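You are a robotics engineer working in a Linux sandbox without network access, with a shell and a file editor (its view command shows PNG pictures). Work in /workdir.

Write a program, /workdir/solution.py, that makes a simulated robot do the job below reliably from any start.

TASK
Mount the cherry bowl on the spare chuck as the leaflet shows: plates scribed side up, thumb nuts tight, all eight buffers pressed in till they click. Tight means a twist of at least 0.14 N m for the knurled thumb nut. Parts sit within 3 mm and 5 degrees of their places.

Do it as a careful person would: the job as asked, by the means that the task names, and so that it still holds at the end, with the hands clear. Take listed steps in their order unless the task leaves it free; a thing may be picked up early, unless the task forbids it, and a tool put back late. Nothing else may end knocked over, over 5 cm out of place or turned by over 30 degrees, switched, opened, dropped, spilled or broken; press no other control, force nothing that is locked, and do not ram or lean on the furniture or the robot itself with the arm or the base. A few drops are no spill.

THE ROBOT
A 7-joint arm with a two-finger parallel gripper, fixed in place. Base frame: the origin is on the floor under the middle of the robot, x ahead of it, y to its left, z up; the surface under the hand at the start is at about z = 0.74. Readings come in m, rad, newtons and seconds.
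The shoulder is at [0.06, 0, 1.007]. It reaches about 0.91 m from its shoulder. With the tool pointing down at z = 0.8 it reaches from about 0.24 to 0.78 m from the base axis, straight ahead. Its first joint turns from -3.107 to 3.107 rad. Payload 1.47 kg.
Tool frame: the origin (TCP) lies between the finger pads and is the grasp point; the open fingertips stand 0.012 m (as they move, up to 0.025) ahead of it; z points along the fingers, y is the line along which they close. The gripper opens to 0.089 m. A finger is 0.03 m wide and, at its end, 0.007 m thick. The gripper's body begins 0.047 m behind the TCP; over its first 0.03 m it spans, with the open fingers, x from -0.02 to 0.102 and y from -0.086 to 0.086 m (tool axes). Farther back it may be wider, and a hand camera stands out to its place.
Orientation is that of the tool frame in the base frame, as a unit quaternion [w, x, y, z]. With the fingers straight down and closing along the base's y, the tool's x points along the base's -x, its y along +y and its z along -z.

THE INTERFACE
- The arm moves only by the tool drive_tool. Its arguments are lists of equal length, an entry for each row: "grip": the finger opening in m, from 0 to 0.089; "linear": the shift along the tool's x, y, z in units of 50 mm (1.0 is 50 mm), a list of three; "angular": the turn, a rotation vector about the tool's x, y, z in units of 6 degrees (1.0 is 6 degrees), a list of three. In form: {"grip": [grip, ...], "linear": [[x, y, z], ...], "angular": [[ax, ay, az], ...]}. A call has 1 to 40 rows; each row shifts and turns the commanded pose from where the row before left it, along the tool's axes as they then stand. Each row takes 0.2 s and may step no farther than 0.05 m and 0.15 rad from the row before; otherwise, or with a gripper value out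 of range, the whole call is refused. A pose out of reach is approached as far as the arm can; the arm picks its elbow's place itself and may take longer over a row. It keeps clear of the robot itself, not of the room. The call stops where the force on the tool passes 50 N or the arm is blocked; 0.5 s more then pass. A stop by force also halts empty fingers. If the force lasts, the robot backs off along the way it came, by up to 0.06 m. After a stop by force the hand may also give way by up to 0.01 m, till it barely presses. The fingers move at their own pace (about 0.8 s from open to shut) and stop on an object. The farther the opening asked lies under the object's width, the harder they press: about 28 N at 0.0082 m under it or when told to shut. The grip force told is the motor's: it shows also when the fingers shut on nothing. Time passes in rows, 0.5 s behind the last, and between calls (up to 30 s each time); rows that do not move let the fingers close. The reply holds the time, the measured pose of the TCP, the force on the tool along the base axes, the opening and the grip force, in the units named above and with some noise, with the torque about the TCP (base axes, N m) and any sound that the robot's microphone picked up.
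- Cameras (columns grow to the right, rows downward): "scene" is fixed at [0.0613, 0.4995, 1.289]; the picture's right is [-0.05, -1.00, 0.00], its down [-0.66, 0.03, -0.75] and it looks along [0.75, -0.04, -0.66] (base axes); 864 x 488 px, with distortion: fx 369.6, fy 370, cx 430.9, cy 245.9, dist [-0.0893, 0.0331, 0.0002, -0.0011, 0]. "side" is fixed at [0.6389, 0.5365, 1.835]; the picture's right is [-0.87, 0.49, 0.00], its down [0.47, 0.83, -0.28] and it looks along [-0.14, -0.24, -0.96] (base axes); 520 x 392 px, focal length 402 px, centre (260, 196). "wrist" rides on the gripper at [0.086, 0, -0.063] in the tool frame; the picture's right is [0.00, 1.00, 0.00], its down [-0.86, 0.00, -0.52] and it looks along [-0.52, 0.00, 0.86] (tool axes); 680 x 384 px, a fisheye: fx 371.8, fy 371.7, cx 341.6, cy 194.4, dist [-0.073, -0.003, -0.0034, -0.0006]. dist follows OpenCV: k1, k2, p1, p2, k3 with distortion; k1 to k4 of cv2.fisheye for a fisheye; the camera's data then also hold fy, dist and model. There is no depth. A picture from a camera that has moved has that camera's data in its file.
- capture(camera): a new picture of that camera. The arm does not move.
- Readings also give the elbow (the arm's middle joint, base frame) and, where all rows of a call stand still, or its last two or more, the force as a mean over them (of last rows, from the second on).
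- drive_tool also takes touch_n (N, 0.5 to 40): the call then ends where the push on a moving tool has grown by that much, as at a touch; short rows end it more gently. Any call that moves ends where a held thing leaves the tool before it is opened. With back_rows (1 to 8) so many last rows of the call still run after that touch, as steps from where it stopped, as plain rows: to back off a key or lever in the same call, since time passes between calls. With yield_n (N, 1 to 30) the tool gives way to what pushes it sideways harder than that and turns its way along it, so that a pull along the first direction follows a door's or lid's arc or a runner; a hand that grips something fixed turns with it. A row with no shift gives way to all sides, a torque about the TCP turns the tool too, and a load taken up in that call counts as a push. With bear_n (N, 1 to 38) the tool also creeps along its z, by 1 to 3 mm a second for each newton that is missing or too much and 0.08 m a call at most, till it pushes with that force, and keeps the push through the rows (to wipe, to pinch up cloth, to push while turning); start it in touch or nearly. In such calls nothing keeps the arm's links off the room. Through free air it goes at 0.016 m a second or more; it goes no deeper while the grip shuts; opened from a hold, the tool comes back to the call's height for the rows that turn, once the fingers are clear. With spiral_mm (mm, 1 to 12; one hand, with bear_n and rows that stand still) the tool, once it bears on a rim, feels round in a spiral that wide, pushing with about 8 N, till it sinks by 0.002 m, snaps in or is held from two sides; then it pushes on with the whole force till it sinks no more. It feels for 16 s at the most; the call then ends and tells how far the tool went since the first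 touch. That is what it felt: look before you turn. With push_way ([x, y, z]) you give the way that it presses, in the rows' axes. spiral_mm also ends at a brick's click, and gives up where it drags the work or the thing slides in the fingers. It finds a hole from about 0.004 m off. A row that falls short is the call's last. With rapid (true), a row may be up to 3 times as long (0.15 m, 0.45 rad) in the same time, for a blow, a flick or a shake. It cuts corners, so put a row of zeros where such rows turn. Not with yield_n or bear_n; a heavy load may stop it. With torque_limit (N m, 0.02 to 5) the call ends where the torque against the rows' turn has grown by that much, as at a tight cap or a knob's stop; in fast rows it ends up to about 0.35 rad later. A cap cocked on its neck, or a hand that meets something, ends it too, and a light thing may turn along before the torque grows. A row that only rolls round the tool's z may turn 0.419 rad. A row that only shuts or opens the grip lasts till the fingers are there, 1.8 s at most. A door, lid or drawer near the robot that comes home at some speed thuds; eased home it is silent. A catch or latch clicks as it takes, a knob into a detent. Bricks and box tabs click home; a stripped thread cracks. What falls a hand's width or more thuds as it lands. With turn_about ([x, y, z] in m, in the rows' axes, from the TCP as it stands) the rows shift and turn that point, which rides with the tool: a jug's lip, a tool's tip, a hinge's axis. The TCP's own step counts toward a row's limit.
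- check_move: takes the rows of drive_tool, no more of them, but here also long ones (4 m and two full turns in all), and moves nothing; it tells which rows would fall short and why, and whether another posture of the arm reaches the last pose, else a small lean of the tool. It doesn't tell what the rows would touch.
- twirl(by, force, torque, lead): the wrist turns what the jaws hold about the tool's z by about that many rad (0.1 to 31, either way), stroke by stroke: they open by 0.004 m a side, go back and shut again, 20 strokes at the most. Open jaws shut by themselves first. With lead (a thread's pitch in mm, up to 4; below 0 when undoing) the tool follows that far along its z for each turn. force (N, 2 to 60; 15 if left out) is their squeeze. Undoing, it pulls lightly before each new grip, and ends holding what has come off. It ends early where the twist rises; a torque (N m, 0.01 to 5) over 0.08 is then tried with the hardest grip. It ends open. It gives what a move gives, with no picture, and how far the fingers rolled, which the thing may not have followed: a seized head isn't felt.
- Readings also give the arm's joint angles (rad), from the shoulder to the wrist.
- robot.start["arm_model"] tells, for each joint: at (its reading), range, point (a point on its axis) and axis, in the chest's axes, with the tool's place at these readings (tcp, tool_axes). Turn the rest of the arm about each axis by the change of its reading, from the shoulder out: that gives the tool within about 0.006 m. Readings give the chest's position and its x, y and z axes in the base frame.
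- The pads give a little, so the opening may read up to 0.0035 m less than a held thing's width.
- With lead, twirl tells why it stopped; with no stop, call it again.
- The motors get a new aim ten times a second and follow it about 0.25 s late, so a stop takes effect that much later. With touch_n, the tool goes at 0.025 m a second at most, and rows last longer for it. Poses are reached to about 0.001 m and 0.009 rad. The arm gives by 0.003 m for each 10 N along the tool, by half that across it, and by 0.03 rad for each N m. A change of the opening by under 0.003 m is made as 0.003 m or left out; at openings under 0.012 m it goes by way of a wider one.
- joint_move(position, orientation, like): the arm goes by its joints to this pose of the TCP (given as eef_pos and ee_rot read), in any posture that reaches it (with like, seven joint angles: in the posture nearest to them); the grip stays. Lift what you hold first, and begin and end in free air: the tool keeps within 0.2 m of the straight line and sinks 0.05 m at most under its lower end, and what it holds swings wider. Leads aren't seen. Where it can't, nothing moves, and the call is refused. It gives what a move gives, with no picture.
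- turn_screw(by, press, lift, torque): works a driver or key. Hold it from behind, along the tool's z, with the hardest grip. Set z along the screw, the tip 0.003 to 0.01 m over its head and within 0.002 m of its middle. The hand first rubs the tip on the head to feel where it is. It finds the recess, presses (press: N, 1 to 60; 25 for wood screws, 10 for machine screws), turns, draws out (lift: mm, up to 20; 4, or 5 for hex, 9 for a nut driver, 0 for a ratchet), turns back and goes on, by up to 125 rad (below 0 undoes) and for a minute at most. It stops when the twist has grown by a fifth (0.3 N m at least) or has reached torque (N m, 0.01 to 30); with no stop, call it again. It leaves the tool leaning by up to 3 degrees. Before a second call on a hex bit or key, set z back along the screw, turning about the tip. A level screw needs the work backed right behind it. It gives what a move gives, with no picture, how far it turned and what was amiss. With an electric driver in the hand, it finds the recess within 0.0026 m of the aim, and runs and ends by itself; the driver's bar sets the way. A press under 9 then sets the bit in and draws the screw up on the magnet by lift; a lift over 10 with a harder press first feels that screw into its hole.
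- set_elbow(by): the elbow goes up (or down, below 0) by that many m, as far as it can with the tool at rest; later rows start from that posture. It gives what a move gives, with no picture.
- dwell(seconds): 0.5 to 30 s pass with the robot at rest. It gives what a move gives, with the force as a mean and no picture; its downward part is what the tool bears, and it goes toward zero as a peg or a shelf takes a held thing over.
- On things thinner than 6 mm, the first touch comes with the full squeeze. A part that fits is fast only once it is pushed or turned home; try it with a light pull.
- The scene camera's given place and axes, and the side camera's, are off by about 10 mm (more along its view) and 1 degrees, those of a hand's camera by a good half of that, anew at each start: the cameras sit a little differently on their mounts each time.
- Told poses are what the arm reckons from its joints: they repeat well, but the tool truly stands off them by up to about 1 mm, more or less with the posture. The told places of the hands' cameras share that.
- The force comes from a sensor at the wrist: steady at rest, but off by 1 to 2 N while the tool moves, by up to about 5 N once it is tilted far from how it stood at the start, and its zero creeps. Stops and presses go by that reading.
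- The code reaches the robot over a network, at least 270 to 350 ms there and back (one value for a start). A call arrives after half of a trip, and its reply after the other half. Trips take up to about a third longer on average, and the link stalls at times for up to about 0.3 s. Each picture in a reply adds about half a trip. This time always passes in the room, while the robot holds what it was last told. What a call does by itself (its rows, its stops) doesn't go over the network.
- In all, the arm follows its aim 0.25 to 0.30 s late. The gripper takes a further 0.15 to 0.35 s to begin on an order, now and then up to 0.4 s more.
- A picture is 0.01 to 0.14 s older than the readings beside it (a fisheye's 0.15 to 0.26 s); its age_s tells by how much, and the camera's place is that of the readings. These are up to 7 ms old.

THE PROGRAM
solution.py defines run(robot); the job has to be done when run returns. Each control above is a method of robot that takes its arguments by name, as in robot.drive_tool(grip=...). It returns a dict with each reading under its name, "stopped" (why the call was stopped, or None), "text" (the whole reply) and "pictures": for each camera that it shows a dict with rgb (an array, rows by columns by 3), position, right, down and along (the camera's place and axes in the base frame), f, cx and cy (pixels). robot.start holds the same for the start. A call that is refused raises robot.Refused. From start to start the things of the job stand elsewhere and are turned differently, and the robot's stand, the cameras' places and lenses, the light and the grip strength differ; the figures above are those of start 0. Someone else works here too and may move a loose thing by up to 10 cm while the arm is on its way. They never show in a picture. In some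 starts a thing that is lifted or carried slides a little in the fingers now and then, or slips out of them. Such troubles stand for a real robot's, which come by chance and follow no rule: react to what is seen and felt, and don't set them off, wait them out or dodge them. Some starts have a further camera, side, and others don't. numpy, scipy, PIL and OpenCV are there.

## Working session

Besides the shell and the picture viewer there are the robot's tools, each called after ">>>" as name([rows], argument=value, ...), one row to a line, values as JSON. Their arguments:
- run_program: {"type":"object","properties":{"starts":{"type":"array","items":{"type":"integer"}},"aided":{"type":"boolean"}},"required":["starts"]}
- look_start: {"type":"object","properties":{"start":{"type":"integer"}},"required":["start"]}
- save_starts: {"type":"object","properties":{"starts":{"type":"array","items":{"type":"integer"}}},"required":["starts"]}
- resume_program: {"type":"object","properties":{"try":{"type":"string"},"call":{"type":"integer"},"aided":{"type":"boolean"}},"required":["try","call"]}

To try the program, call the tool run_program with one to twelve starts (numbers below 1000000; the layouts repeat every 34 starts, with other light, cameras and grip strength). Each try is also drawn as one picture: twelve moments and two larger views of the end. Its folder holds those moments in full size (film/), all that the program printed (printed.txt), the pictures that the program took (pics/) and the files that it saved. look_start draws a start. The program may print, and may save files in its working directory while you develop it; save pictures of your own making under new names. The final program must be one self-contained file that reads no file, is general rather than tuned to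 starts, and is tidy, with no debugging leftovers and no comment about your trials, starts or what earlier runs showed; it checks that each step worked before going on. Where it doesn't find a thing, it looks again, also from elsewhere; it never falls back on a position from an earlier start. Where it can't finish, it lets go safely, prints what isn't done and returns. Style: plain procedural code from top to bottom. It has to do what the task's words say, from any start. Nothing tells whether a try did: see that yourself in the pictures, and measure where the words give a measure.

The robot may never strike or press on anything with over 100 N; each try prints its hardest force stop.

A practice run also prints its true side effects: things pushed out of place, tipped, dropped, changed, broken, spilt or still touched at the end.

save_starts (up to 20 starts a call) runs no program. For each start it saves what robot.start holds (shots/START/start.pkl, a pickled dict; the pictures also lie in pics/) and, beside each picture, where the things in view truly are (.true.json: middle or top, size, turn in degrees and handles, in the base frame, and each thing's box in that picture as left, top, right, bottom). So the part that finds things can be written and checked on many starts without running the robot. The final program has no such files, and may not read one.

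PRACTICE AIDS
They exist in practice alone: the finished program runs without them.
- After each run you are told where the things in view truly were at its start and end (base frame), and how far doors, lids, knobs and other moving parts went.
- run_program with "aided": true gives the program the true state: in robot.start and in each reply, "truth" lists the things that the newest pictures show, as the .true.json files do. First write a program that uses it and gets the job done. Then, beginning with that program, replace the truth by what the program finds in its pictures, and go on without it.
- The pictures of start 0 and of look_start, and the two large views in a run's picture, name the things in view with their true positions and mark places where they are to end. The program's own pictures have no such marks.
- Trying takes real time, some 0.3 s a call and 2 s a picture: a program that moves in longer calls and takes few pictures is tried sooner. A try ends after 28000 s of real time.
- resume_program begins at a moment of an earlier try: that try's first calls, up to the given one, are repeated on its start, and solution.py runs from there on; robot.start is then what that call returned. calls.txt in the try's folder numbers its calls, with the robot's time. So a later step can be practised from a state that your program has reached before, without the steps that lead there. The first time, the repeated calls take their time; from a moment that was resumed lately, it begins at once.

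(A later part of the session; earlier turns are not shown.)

>>> run_program(starts=[0], aided=true)

```text
start 0: the program ran to its end; ended at 16 s after 12 calls; force stops 0; side effects: none; picture: runs/003_start0/film.png
truly, at the start (base frame, m): quarter plate middle [0.447, 0.365, 0.746], turned -171.0 degrees; quarter plate middle [0.621, 0.415, 0.746], turned 91.0 degrees; quarter plate middle [0.382, 0.524, 0.746], turned 170.0 degrees; quarter plate middle [0.616, 0.629, 0.746], turned -44.0 degrees; padded support plug middle [0.429, 0.058, 0.775], turned 59.0 degrees; upturned cherry bowl middle [0.442, -0.078, 0.769], turned -168.0 degrees; knurled thumb nut middle [0.493, 0.477, 0.747], turned 128.0 degrees; knurled thumb nut middle [0.725, 0.403, 0.747], turned 126.0 degrees; knurled thumb nut middle [0.498, 0.523, 0.747], turned 138.0 degrees; knurled thumb nut middle [0.522, 0.593, 0.747], turned -39.0 degrees; rubber buffer middle [0.494, 0.096, 0.749], turned -119.0 degrees; rubber buffer middle [0.642, 0.176, 0.749], turned -118.0 degrees; rubber buffer middle [0.626, 0.124, 0.749], turned -9.0 degrees; rubber buffer middle [0.662, 0.026, 0.749], turned -27.0 degrees; rubber buffer middle [0.428, 0.13, 0.749], turned -111.0 degrees; rubber buffer middle [0.586, -0.204, 0.749], turned -140.0 degrees
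truly, at the end (base frame, m): quarter plate middle [0.447, 0.365, 0.746], turned -171.0 degrees; quarter plate middle [0.621, 0.415, 0.746], turned 91.0 degrees; quarter plate middle [0.382, 0.524, 0.746], turned 170.0 degrees; quarter plate middle [0.616, 0.629, 0.746], turned -44.0 degrees; padded support plug middle [0.429, 0.058, 0.775], turned 59.0 degrees; upturned cherry bowl middle [0.442, -0.078, 0.769], turned -168.0 degrees; knurled thumb nut middle [0.493, 0.477, 0.747], turned 128.0 degrees; knurled thumb nut middle [0.725, 0.403, 0.747], turned 126.0 degrees; knurled thumb nut middle [0.498, 0.523, 0.747], turned 138.0 degrees; knurled thumb nut middle [0.522, 0.593, 0.747], turned -39.0 degrees; rubber buffer middle [0.494, 0.096, 0.749], turned -119.0 degrees; rubber buffer middle [0.642, 0.176, 0.749], turned -118.0 degrees; rubber buffer middle [0.626, 0.124, 0.749], turned -9.0 degrees; rubber buffer middle [0.662, 0.026, 0.749], turned -27.0 degrees; rubber buffer middle [0.428, 0.13, 0.749], turned -111.0 degrees; rubber buffer middle [0.586, -0.204, 0.749], turned -140.0 degrees
, 'size': [0.022, 0.022, 0.014], 'yaw': 138.0, 'tilt': 0, 'foot_top_z': [0.74, 0.754]}, {'name': 'knurled thumb nut', 'centre': [0.522, 0.593, 0.747], 'size': [0.022, 0.022, 0.014], 'yaw': -39.0, 'tilt': 0, 'foot_top_z': [0.74, 0.754]}, {'name': 'rubber buffer', 'centre': [0.494, 0.096, 0.749], 'size': [0.018, 0.018, 0.031], 'yaw': -119.0, 'tilt': 90, 'foot_top_z': [0.74, 0.758]}, {'name': 'rubber buffer', 'centre': [0.642, 0.176, 0.749], 'size': [0.018, 0.018, 0.031], 'yaw': -118.0, 'tilt': 90, 'foot_top_z': [0.74, 0.758]}, {'name': 'rubber buffer', 'centre': [0.626, 0.124, 0.749], 'size': [0.018, 0.018, 0.031], 'yaw': -9.0, 'tilt': 90, 'foot_top_z': [0.74, 0.758]}, {'name':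 'rubber buffer', 'centre': [0.662, 0.026, 0.749], 'size': [0.018, 0.018, 0.031], 'yaw': -27.0, 'tilt': 90, 'foot_top_z': [0.74, 0.758]}, {'name': 'rubber buffer', 'centre': [0.428, 0.13, 0.749], 'size': [0.018, 0.018, 0.031], 'yaw': -111.0, 'tilt': 90, 'foot_top_z': [0.74, 0.758]}, {'name': 'rubber buffer', 'centre': [0.586, -0.204, 0.749], 'size': [0.018, 0.018, 0.031], 'yaw': -140.0, 'tilt': 90, 'foot_top_z': [0.74, 0.758]}]
['Refused', 'start']
go [0.45 0.2  1.04] [0.4493, 0.1997, 1.0401] [-0.11  0.    0.  ] None [] 0.57
time: 1.6
eef_pos: [0.4493, 0.1997, 1.0401]
ee_rot: [0.0, 0.0, 1.0, 0.001]
contact_force: [-0.2, -0.4, -0.2]
moment: [0.06, -0.01, 0.0]
finger_gap: 0.0888
gripper_force: 0.0
joint angles: [0.585, -0.143, -0.105, 1.986, -0.012, 1.297, -2.658]
elbow: [0.0709, 0.0011, 1.3039]
joints allow a turn about the tool's z of: [5.76, -0.349]
chest position: [-0.0, 0.0, 1.0071]
chest axes: [[1.0, 0.0, 0.0], [0.0, 1.0, 0.0], [0.0, 0.0, 1.0]]
dict_keys(['stopped', 'text', 'time', 'eef_pos', 'ee_rot', 'contact_force', 'moment', 'finger_gap', 'gripper_force', 'joint angles', 'elbow', "joints allow a turn about the tool's z of", 'chest position', 'chest axes', 'truth', 'pictures'])
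a 0.7658860683441162
taken
dict_keys(['stopped', 'text', 'taken', 'truth', 'pictures'])
go [0.6033 0.15   0.9833] [0.6041, 0.1507, 0.9835] [ 0.11  0.09 -0.03] None [] 0.72
b 0.7392270565032959
go [0.4923 0.215  0.9153] [0.4926, 0.2147, 0.9149] [ 0.11 -0.23 -0.11] None [] 0.71
c 0.8371610641479492
go [0.5608 0.215  0.9117] [0.5599, 0.2146, 0.9116] [-0.08 -0.04 -0.14] None [] 0.74
d 0.7128090858459473
go [0.4878 0.365  0.8517] [0.4891, 0.3654, 0.8516] [ 0.   -0.04  0.  ] None [] 0.93
e 0.8867554664611816
go [0.4768 0.11   0.8772] [0.4755, 0.1093, 0.8774] [-0.29  0.04  0.3 ] None [] 0.9
f 0.7030556201934814
```

```bash
cd /workdir; ls -R runs/003_start0 | head -50; cat runs/003_start0/calls.txt; head -c 600 runs/003_start0/printed.txt; cat > tools.py <<'EOF'
import sys, glob, numpy as np, cv2
from PIL import Image
def montage(files, out, cols=2, scale=1.0, crop=None):
    ims=[]
    for f in files:
        im=np.array(Image.open(f).convert('RGB')) if isinstance(f,str) else f
        if crop: im=im[crop[1]:crop[3],crop[0]:crop[2]]
        if scale!=1: im=cv2.resize(im,None,fx=scale,fy=scale,interpolation=cv2.INTER_CUBIC if scale>1 else cv2.INTER_AREA)
        im=np.ascontiguousarray(im)
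        if isinstance(f,str): cv2.putText(im,f.split('/')[-1][:-4],(5,16),0,0.5,(255,255,0),1)
        ims.append(im)
    h=max(i.shape[0] for i in ims); w=max(i.shape[1] for i in ims)
    rows=(len(ims)+cols-1)//cols
    M=np.zeros((rows*h,cols*w,3),np.uint8)
    for k,im in enumerate(ims):
        M[k//cols*h:k//cols*h+im.shape[0],k%cols*w:k%cols*w+im.shape[1]]=im
    Image.fromarray(M).save(out)
if __name__=='__main__':
    montage(sys.argv[4:],sys.argv[1],int(sys.argv[2]),float(sys.argv[3]))
EOF
python3 tools.py tmp/m.png 2 1.4 runs/003_start0/pics/*wrist.png
```

```text
runs/003_start0:
a.pkl
b.pkl
c.pkl
calls.txt
d.pkl
e.pkl
f.pkl
film
film.png
pics
printed.txt
solution.py

runs/003_start0/film:
00_0s.png
01_0s.png
02_7s.png
03_7s.png
04_7s.png
05_7s.png
06_13s.png
07_13s.png
08_13s.png
09_13s.png
10_16s.png
11_16s.png

runs/003_start0/pics:
000_scene.json
000_scene.png
000_side.json
000_side.png
000_wrist.json
000_wrist.png
002_wrist.json
002_wrist.png
004_wrist.json
004_wrist.png
007_wrist.json
007_wrist.png
009_wrist.json
009_wrist.png
012_wrist.json
012_wrist.png
014_wrist.json
014_wrist.png
1 1.6 s drive_tool
2 1.9 s capture
3 4.1 s drive_tool
4 4.5 s capture
5 6.6 s drive_tool
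6 7.0 s capture
7 9.2 s drive_tool
8 9.7 s capture
9 12.5 s drive_tool
10 12.9 s capture
11 15.4 s drive_tool
12 15.8 s capture
[{'name': 'quarter plate', 'centre': [0.447, 0.365, 0.746], 'size': [0.064, 0.118, 0.012], 'yaw': -171.0, 'tilt': 0, 'foot_top_z': [0.74, 0.752]}, {'name': 'quarter plate', 'centre': [0.621, 0.415, 0.746], 'size': [0.064, 0.118, 0.012], 'yaw': 91.0, 'tilt': 0, 'foot_top_z': [0.74, 0.752]}, {'name': 'quarter plate', 'centre': [0.382, 0.524, 0.746], 'size': [0.064, 0.118, 0.012], 'yaw': 170.0, 'tilt': 0, 'foot_top_z': [0.74, 0.752]}, {'name': 'quarter plate', 'centre': [0.616, 0.629, 0.746], 'size': [0.064, 0.118, 0.012], 'yaw': -44.0, 'tilt': 0, 'foot_top_z': [0.74, 0.752]}, {'name': 'padded su
```

View /workdir/tmp/m.png

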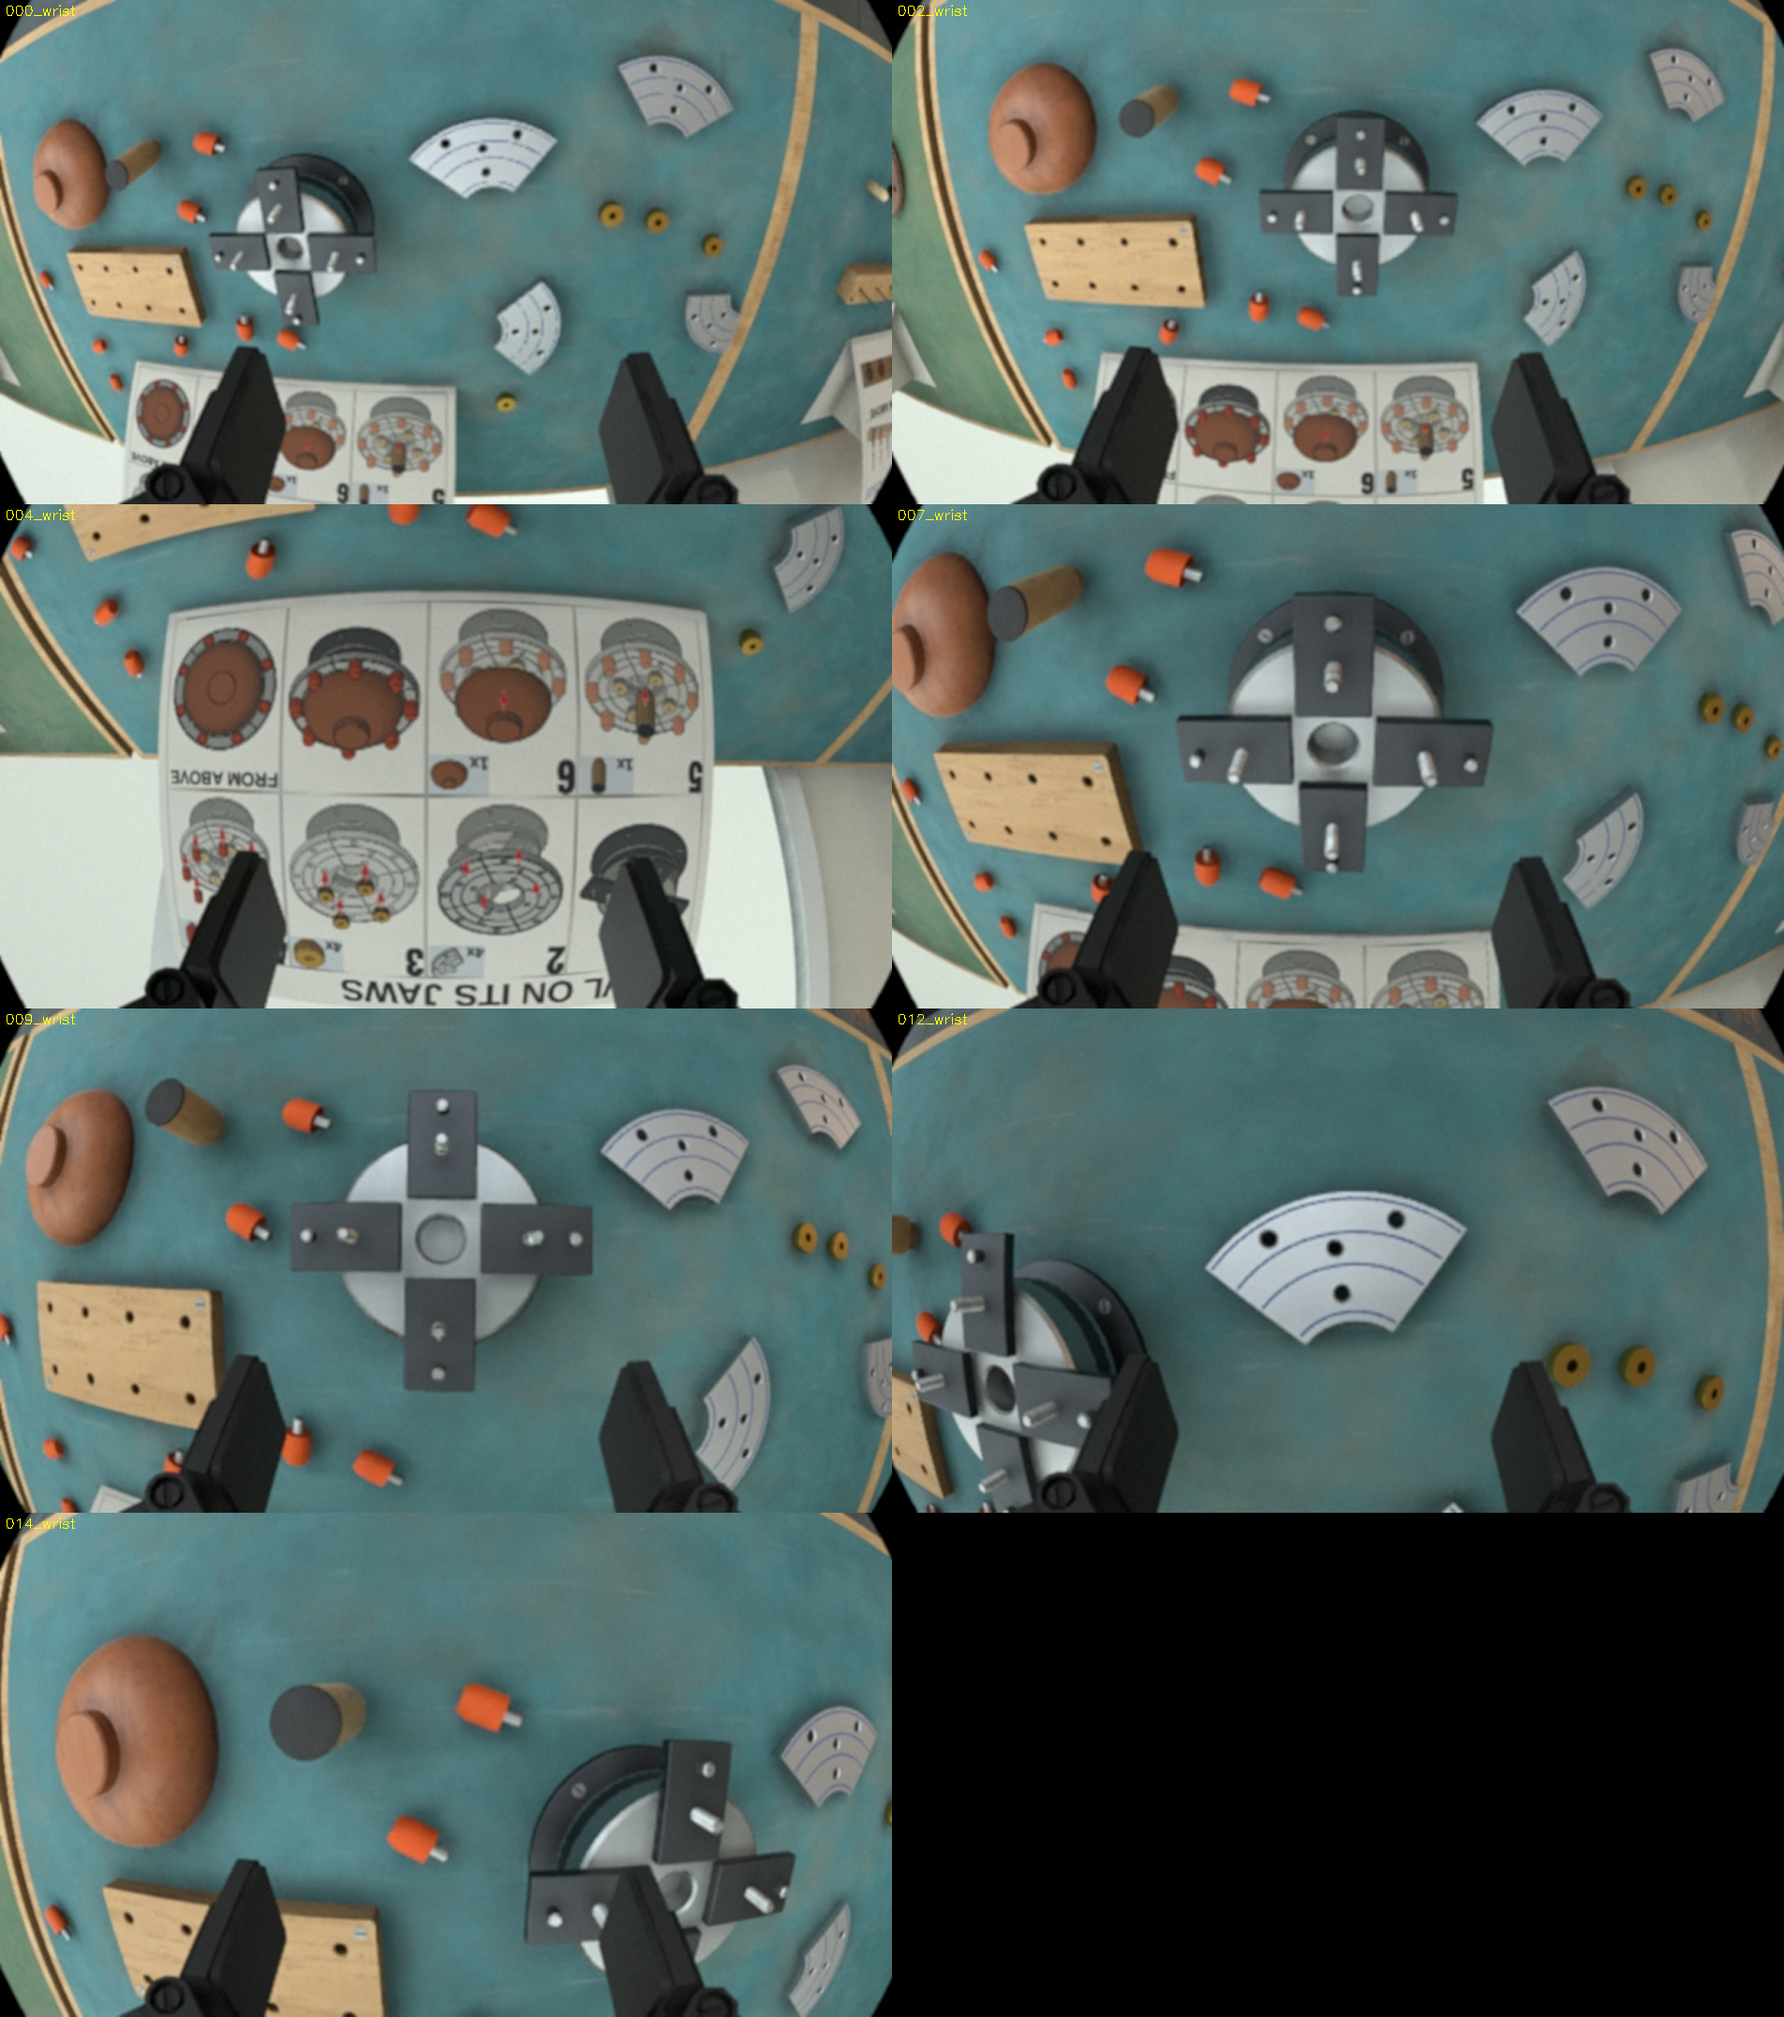

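```bash
cd /workdir; python3 -c "
import json,glob,collections, numpy as np
for i in range(34):
    T={}
    for c in ('scene','wrist','side'):
        for t in json.load(open(f'shots/{i}/pics/000_{c}.true.json'))['things']:
            T[(t['name'],tuple(t['centre']))]=t
    o=[]
    for t in T.values():
        d=np.array(t['centre'][:2])-[0.06,0]
        r=np.hypot(*d); az=np.degrees(np.arctan2(d[1],d[0]))
        if r>0.70 or r<0.3: o.append('%s %.3f(%d)'%(t['name'].split()[-1],r,(t['yaw']-az+180)%360-180))
        if t['foot_top_z'][0]<0.7395 : o.append(str(t))
    print(i,o)
"
cat > solution.py <<'EOF'
import numpy as np, pickle, time
from scipy.spatial.transform import Rotation as Rot

S = {}
def rot(r):
    q = r["ee_rot"]; return Rot.from_quat([q[1], q[2], q[3], q[0]]).as_matrix()

def down(yaw, pitch=0.0):
    return (Rot.from_euler("z", yaw, degrees=True) * Rot.from_euler("y", 180 - pitch, degrees=True)).as_matrix()

def go(robot, p, R, grip=0.089, **kw):
    r = S["r"]; p0 = np.array(r["eef_pos"]); R0 = rot(r)
    rv = Rot.from_matrix(R0.T @ R).as_rotvec(); d = np.array(p) - p0
    n = int(max(1, np.ceil(np.linalg.norm(d) / 0.04), np.ceil(np.linalg.norm(rv) / 0.13)))
    lin, ang = [], []
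    Rc = R0
    for i in range(n):
        lin.append((Rc.T @ d / n / 0.05).tolist()); ang.append((rv / n / np.radians(6)).tolist())
        Rc = Rc @ Rot.from_rotvec(rv / n).as_matrix()
    t = time.time()
    r = robot.drive_tool(grip=[grip] * n, linear=lin, angular=ang, **kw)
    S["r"] = r
    print("go", np.round(p, 4), (1000*(np.array(r["eef_pos"])-p)).round(1), np.degrees(Rot.from_matrix(R.T @ rot(r)).as_rotvec()).round(2), r["stopped"], r["contact_force"], r["joint angles"])
    return r

def snap(robot, name, cam="wrist"):
    r = robot.capture(camera=cam)
    r["pose"] = S["r"]
    pickle.dump(r, open(name + ".pkl", "wb"))
    return r

def cam_at(robot, target, dist, yaw, pitch):
    R = down(yaw, pitch)
    al = R @ np.array([-0.517, 0, 0.856])
    c = np.array(target) - al * dist
    return go(robot, c - R @ np.array([0.086, 0, -0.063]), R)

def run(robot):
    S["r"] = robot.start
    r = go(robot, [0.45, 0.2, 1.04], down(0))
    cam_at(robot, [0.79, 0.09, 0.895], 0.2, 0, 30); snap(robot, "l1")
    cam_at(robot, [0.79, 0.22, 0.895], 0.2, 0, 30); snap(robot, "l2")
    cam_at(robot, [0.75, 0.22, 0.81], 0.2, 0, 25); snap(robot, "l3")
    cam_at(robot, [0.75, 0.09, 0.81], 0.2, 0, 25); snap(robot, "l4")
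    r = go(robot, [0.5, 0.2, 0.95], down(0))
    k = 0
    for yaw, pitch, dist in [(0, 0, 0.17), (0, 25, 0.2), (45, 10, 0.18), (90, 0, 0.17), (135, 0, 0.17), (180, 0, 0.17), (225, 0, 0.17), (270, 0, 0.17), (180,0,0.25), (90,0,0.25), (0, -31, 0.15)]:
        cam_at(robot, [0.517, 0.215, 0.81], dist, -yaw, pitch); snap(robot, "c%d" % k); k += 1
    r = go(robot, [0.45, 0.3, 0.95], down(0))
    cam_at(robot, [0.447, 0.365, 0.75], 0.13, 0, -31); snap(robot, "p0")
    cam_at(robot, [0.447, 0.365, 0.75], 0.15, 0, 0); snap(robot, "p1")
    cam_at(robot, [0.495, 0.5, 0.75], 0.13, 0, 0); snap(robot, "n0")
    cam_at(robot, [0.495, 0.5, 0.75], 0.14, 0, 20); snap(robot, "n1")
    r = go(robot, [0.45, 0.3, 0.95], down(0))
    r = go(robot, [0.45, 0.1, 0.95], down(0))
    cam_at(robot, [0.428, 0.12, 0.75], 0.19, 0, 0); snap(robot, "b0")
    cam_at(robot, [0.43, 0.0, 0.78], 0.2, 0, 25); snap(robot, "b1")
    r = go(robot, [0.45, 0.1, 0.95], down(0))
    cam_at(robot, [0.58, 0.0, 0.76], 0.17, 0, 0); snap(robot, "r0")
EOF
```

```text
0 ['plate 0.840(-92)', 'nut 0.778(94)', 'nut 0.752(-91)']
1 ['plate 0.745(144)', 'plug 0.735(-17)', 'bowl 0.283(178)', 'nut 0.279(-159)']
2 ['plate 0.296(120)', 'plate 0.735(-3)']
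3 ['plate 0.793(-178)', 'nut 0.721(-172)', 'buffer 0.298(-93)']
4 ['plate 0.741(-148)', 'plate 0.718(57)', 'nut 0.836(-8)', "{'name': 'rubber buffer', 'centre': [0.602, 0.217, 0.75], 'size': [0.018, 0.018, 0.031], 'yaw': 42.0, 'tilt': 70, 'foot_top_z': [0.737, 0.764], 'box': [251, 129, 262, 138]}"]
5 ['plate 0.293(119)', 'buffer 0.715(-31)', 'buffer 0.719(24)']
6 ['plate 0.290(-19)']
7 ['nut 0.730(-1)', 'nut 0.711(111)', 'buffer 0.712(74)']
8 ['plate 0.780(39)', 'nut 0.700(-175)', 'buffer 0.803(31)', "{'name': 'rubber buffer', 'centre': [0.509, 0.453, 0.749], 'size': [0.018, 0.018, 0.031], 'yaw': 12.0, 'tilt': 90, 'foot_top_z': [0.738, 0.76], 'box': [199, 150, 212, 158]}", "{'name': 'rubber buffer', 'centre': [0.533, 0.459, 0.749], 'size': [0.018, 0.018, 0.031], 'yaw': -60.0, 'tilt': 90, 'foot_top_z': [0.738, 0.76], 'box': [199, 139, 208, 150]}"]
9 ['plate 0.742(-71)', 'buffer 0.740(-47)']
10 ['plate 0.712(71)', 'nut 0.283(-145)', 'buffer 0.272(69)', 'buffer 0.734(144)']
11 []
12 ["{'name': 'rubber buffer', 'centre': [0.617, -0.287, 0.749], 'size': [0.018, 0.018, 0.031], 'yaw': -2.0, 'tilt': 90, 'foot_top_z': [0.738, 0.759], 'box': [97, 299, 112, 309]}", 'buffer 0.298(-171)']
13 ['plug 0.739(-119)', 'buffer 0.734(73)', "{'name': 'rubber buffer', 'centre': [0.697, -0.364, 0.749], 'size': [0.018, 0.018, 0.031], 'yaw': 44.0, 'tilt': 90, 'foot_top_z': [0.739, 0.759], 'box': [109, 199, 120, 205]}"]
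14 ['plate 0.296(-124)', 'plate 0.738(-177)', 'buffer 0.721(179)', 'buffer 0.717(38)']
15 ["{'name': 'rubber buffer', 'centre': [0.424, -0.074, 0.749], 'size': [0.018, 0.018, 0.031], 'yaw': -6.0, 'tilt': 90, 'foot_top_z': [0.738, 0.759], 'box': [218, 141, 229, 148]}", 'buffer 0.779(99)']
16 ['plate 0.770(-59)', 'buffer 0.809(-13)', 'buffer 0.764(-162)']
17 ['nut 0.736(-71)', 'nut 0.737(-170)', 'buffer 0.796(-90)']
18 ['plate 0.720(31)', 'nut 0.732(52)', 'nut 0.728(34)', 'buffer 0.729(126)', 'buffer 0.847(-164)']
19 ['plate 0.728(-127)', 'plug 0.278(179)']
20 ['nut 0.707(100)', 'nut 0.715(67)', 'nut 0.786(99)', 'buffer 0.748(178)']
21 ['plug 0.265(73)', 'buffer 0.237(-67)', 'buffer 0.296(-86)']
22 ['plate 0.721(-36)', 'nut 0.746(-139)', 'buffer 0.750(144)']
23 ['plate 0.281(-179)', 'plug 0.706(-98)', 'bowl 0.295(140)', "{'name': 'rubber buffer', 'centre': [0.373, -0.061, 0.749], 'size': [0.018, 0.018, 0.031], 'yaw': 179.0, 'tilt': 90, 'foot_top_z': [0.737, 0.761], 'box': [314, 264, 328, 272]}"]
24 ['plate 0.211(-54)', 'nut 0.280(103)', 'nut 0.256(-79)', 'nut 0.282(-161)']
25 ['plug 0.712(-23)', "{'name': 'rubber buffer', 'centre': [0.47, 0.233, 0.749], 'size': [0.018, 0.018, 0.031], 'yaw': 126.0, 'tilt': 90, 'foot_top_z': [0.736, 0.762], 'box': [301, 218, 312, 228]}"]
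26 ['buffer 0.729(-87)', 'buffer 0.826(75)', 'buffer 0.785(140)']
27 ['plate 0.728(71)', 'nut 0.732(-20)', 'nut 0.731(72)']
28 ['nut 0.734(-6)', 'buffer 0.743(92)']
29 ['plate 0.702(43)', 'plug 0.746(97)', 'buffer 0.828(140)', 'buffer 0.714(-152)', 'buffer 0.869(113)']
30 ['plate 0.801(-137)', 'buffer 0.868(150)', 'buffer 0.765(-97)', 'buffer 0.750(105)']
31 ['plate 0.248(-12)', 'plug 0.248(-13)']
32 ['plug 0.718(168)', 'nut 0.714(-17)', 'buffer 0.719(63)', 'buffer 0.812(1)']
33 ['plate 0.702(18)', 'plate 0.763(99)', 'nut 0.789(62)', 'buffer 0.785(129)']
```

>>> run_program(starts=[0])

```text
start 0: the program ran to its end; ended at 81 s after 50 calls; force stops 0; side effects: none; picture: runs/004_start0/film.png
truly, at the start (base frame, m): quarter plate middle [0.447, 0.365, 0.746], turned -171.0 degrees; quarter plate middle [0.621, 0.415, 0.746], turned 91.0 degrees; quarter plate middle [0.382, 0.524, 0.746], turned 170.0 degrees; quarter plate middle [0.616, 0.629, 0.746], turned -44.0 degrees; padded support plug middle [0.429, 0.058, 0.775], turned 59.0 degrees; upturned cherry bowl middle [0.442, -0.078, 0.769], turned -168.0 degrees; knurled thumb nut middle [0.493, 0.477, 0.747], turned 128.0 degrees; knurled thumb nut middle [0.725, 0.403, 0.747], turned 126.0 degrees; knurled thumb nut middle [0.498, 0.523, 0.747], turned 138.0 degrees; knurled thumb nut middle [0.522, 0.593, 0.747], turned -39.0 degrees; rubber buffer middle [0.494, 0.096, 0.749], turned -119.0 degrees; rubber buffer middle [0.642, 0.176, 0.749], turned -118.0 degrees; rubber buffer middle [0.626, 0.124, 0.749], turned -9.0 degrees; rubber buffer middle [0.662, 0.026, 0.749], turned -27.0 degrees; rubber buffer middle [0.428, 0.13, 0.749], turned -111.0 degrees; rubber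 buffer middle [0.586, -0.204, 0.749], turned -140.0 degrees
truly, at the end (base frame, m): quarter plate middle [0.447, 0.365, 0.746], turned -171.0 degrees; quarter plate middle [0.621, 0.415, 0.746], turned 91.0 degrees; quarter plate middle [0.382, 0.524, 0.746], turned 170.0 degrees; quarter plate middle [0.616, 0.629, 0.746], turned -44.0 degrees; padded support plug middle [0.429, 0.058, 0.775], turned 59.0 degrees; upturned cherry bowl middle [0.442, -0.078, 0.769], turned -168.0 degrees; knurled thumb nut middle [0.493, 0.477, 0.747], turned 128.0 degrees; knurled thumb nut middle [0.725, 0.403, 0.747], turned 126.0 degrees; knurled thumb nut middle [0.498, 0.523, 0.747], turned 138.0 degrees; knurled thumb nut middle [0.522, 0.593, 0.747], turned -39.0 degrees; rubber buffer middle [0.494, 0.096, 0.749], turned -119.0 degrees; rubber buffer middle [0.642, 0.176, 0.749], turned -118.0 degrees; rubber buffer middle [0.626, 0.124, 0.749], turned -9.0 degrees; rubber buffer middle [0.662, 0.026, 0.749], turned -27.0 degrees; rubber buffer middle [0.428, 0.13, 0.749], turned -111.0 degrees; rubber buffer middle [0.586, -0.204, 0.749], turned -140.0 degrees
None [-0.4, 0.0, 0.1] [0.559, 0.197, -0.12, 2.021, 0.024, 0.922, -1.148]
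go [0.5183 0.2163 0.8925] [-0.7 -0.  -0.9] [-0.17 -0.19  0.08] None [-0.4, 0.2, 0.2] [0.611, 0.206, -0.178, 2.014, 0.038, 0.925, -0.368]
go [0.5189 0.215  0.8925] [ 0.3  0.5 -0.4] [ 0.11  0.11 -0.11] None [-0.1, 0.2, -0.1] [0.663, 0.209, -0.237, 2.014, 0.063, 0.923, 0.391]
go [0.5183 0.2137 0.8925] [ 0.1 -0.4  0.2] [0.26 0.02 0.18] None [-0.2, 0.0, 0.0] [0.721, 0.206, -0.3, 2.021, 0.077, 0.923, 1.168]
go [0.517  0.2131 0.8925] [-0.1 -0.1  0.7] [-0.16  0.16  0.  ] None [-0.2, 0.2, 0.0] [0.782, 0.209, -0.363, 2.019, 0.089, 0.932, 1.943]
go [0.5602 0.215  0.961 ] [ 0.3 -0.1 -0.6] [-0.11  0.    0.  ] None [0.0, 0.1, 0.3] [0.642, 0.264, -0.265, 1.738, 0.073, 1.15, 0.356]
go [0.517  0.2583 0.961 ] [ 0.  -0.4  0.6] [-0.    0.16 -0.08] None [0.1, 0.1, 0.1] [0.564, 0.185, -0.054, 1.829, 0.014, 1.126, -1.07]
go [0.5579 0.215  0.8617] [-0.6  0.5 -1.2] [ 0.03  0.21 -0.11] None [-0.3, -0.1, 0.1] [0.257, 0.82, 0.122, 1.15, 0.096, 1.688, -2.794]
go [0.45 0.3  0.95] [-0.4 -1.   0.8] [ 0.11 -0.11  0.11] None [0.0, -0.2, 0.2] [0.452, 0.089, 0.211, 1.986, -0.024, 1.068, -2.466]
go [0.488  0.365  0.7817] [-0.6  2.1  0.1] [ 0.03  0.32 -0.11] None [-0.3, 0.2, -0.2] [0.456, 0.937, 0.211, 1.199, 0.136, 1.47, -2.567]
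go [0.4554 0.365  0.8154] [ 0.2 -0.4  0.4] [-0.23 -0.46  0.11] None [-0.1, 0.0, 0.2] [0.611, 0.421, 0.143, 1.955, -0.086, 0.764, -2.335]
go [0.5138 0.5    0.7983] [-0.6 -0.1 -1.3] [ 0.23  0.23 -0.  ] None [0.0, 0.3, 0.0] [0.759, 0.913, 0.119, 1.175, -0.106, 1.063, -2.255]
go [0.4884 0.5    0.8081] [ 1.9 -1.5 -0.2] [0.04 0.19 0.23] None [0.2, -0.1, 0.3] [0.972, 0.689, -0.061, 1.607, -0.386, 0.67, -1.927]
go [0.45 0.3  0.95] [-0.9  0.9 -0.8] [-0.11  0.   -0.46] None [0.1, -0.4, 0.0] [0.649, 0.091, 0.009, 1.986, 0.0, 1.063, -2.491]
go [0.45 0.1  0.95] [-1.3 -0.2 -0.3] [-0.23  0.    0.  ] None [-0.1, -0.6, 0.2] [0.445, -0.211, -0.185, 2.314, -0.04, 1.033, -2.857]
go [0.4158 0.12   0.8496] [ 1.  -0.4  0.3] [ 0.11 -0.11  0.11] None [0.1, -0.2, 0.4] [0.471, -0.122, -0.15, 2.546, -0.03, 0.714, -2.793]
go [0.3685 0.     0.8707] [-0.3  0.7  0.5] [ 0.09 -0.07 -0.14] None [0.2, -0.3, 0.2] [0.192, -0.737, -0.36, 3.096, -0.559, 0.353, -2.789]
go [0.45 0.1  0.95] [ 0.7 -2.  -0.2] [-0.11  0.11  0.  ] None [-0.1, -0.1, 0.2] [0.613, -0.215, -0.349, 2.306, -0.082, 1.04, -2.829]
go [0.5781 0.     0.8425] [-0.8  1.9  0.5] [-0.11  0.11  0.  ] None [-0.4, 0.0, -0.1] [-0.239, 0.323, 0.257, 2.018, -0.108, 0.815, -3.063]
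```

```bash
cd /workdir; python3 -c "
import pickle, tools, numpy as np
L=lambda n: pickle.load(open('runs/004_start0/'+n+'.pkl','rb'))['pictures']['wrist']['rgb']
tools.montage([L(n)[::-1,::-1][40:,100:580] for n in ['l2','l1','l3','l4']],'tmp/m.png',2,1.7)
tools.montage([L(n)[:330,140:540] for n in ['c0','c1','c2','c10','p0','p1','n1','b0','b1']],'tmp/m2.png',3,1.4)
"; head -8 runs/004_start0/printed.txt
```

```text
go [0.45 0.2  1.04] [-0.7 -0.3  0.1] [-0.11  0.    0.  ] None [-0.2, -0.4, -0.2] [0.585, -0.143, -0.105, 1.986, -0.012, 1.297, -2.658]
go [0.7208 0.09   0.98  ] [0.3 1.1 0.7] [ 0.08 -0.02 -0.14] None [0.2, -0.3, 0.2] [0.344, 0.34, -0.215, 1.775, -0.023, 0.517, -2.965]
go [0.7208 0.22   0.98  ] [ 0.7 -0.1 -0.1] [ 0.08  0.09 -0.14] None [0.2, 0.1, 0.1] [0.569, 0.459, -0.257, 1.6, -0.122, 0.609, -2.693]
go [0.6885 0.22   0.9007] [ 0.3 -0.7 -0.5] [-0.31 -0.18  0.19] None [0.0, -0.1, 0.1] [0.553, 0.48, -0.216, 1.763, -0.115, 0.497, -2.669]
go [0.6885 0.09   0.9007] [-0.1  1.4 -0.1] [-0.2  -0.07  0.16] None [-0.1, 0.2, 0.1] [0.335, 0.375, -0.192, 1.927, -0.002, 0.414, -2.967]
go [0.5  0.2  0.95] [ 0.7 -0.4  0.3] [0.23 0.23 0.11] None [0.2, 0.0, 0.3] [0.503, 0.068, -0.077, 2.011, 0.002, 1.07, -2.716]
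go [0.5151 0.215  0.8925] [-0.4 -0.4 -0. ] [0.23 0.23 0.11] None [-0.2, 0.0, 0.0] [0.501, 0.194, -0.061, 2.025, 0.01, 0.929, -2.707]
go [0.4555 0.215  0.9007] [-0.6  0.2 -0.1] [-0.14 -0.54 -0.09] None [-0.2, -0.3, 0.2] [0.52, -0.164, 0.016, 2.557, -0.562, 0.417, -2.128]
```

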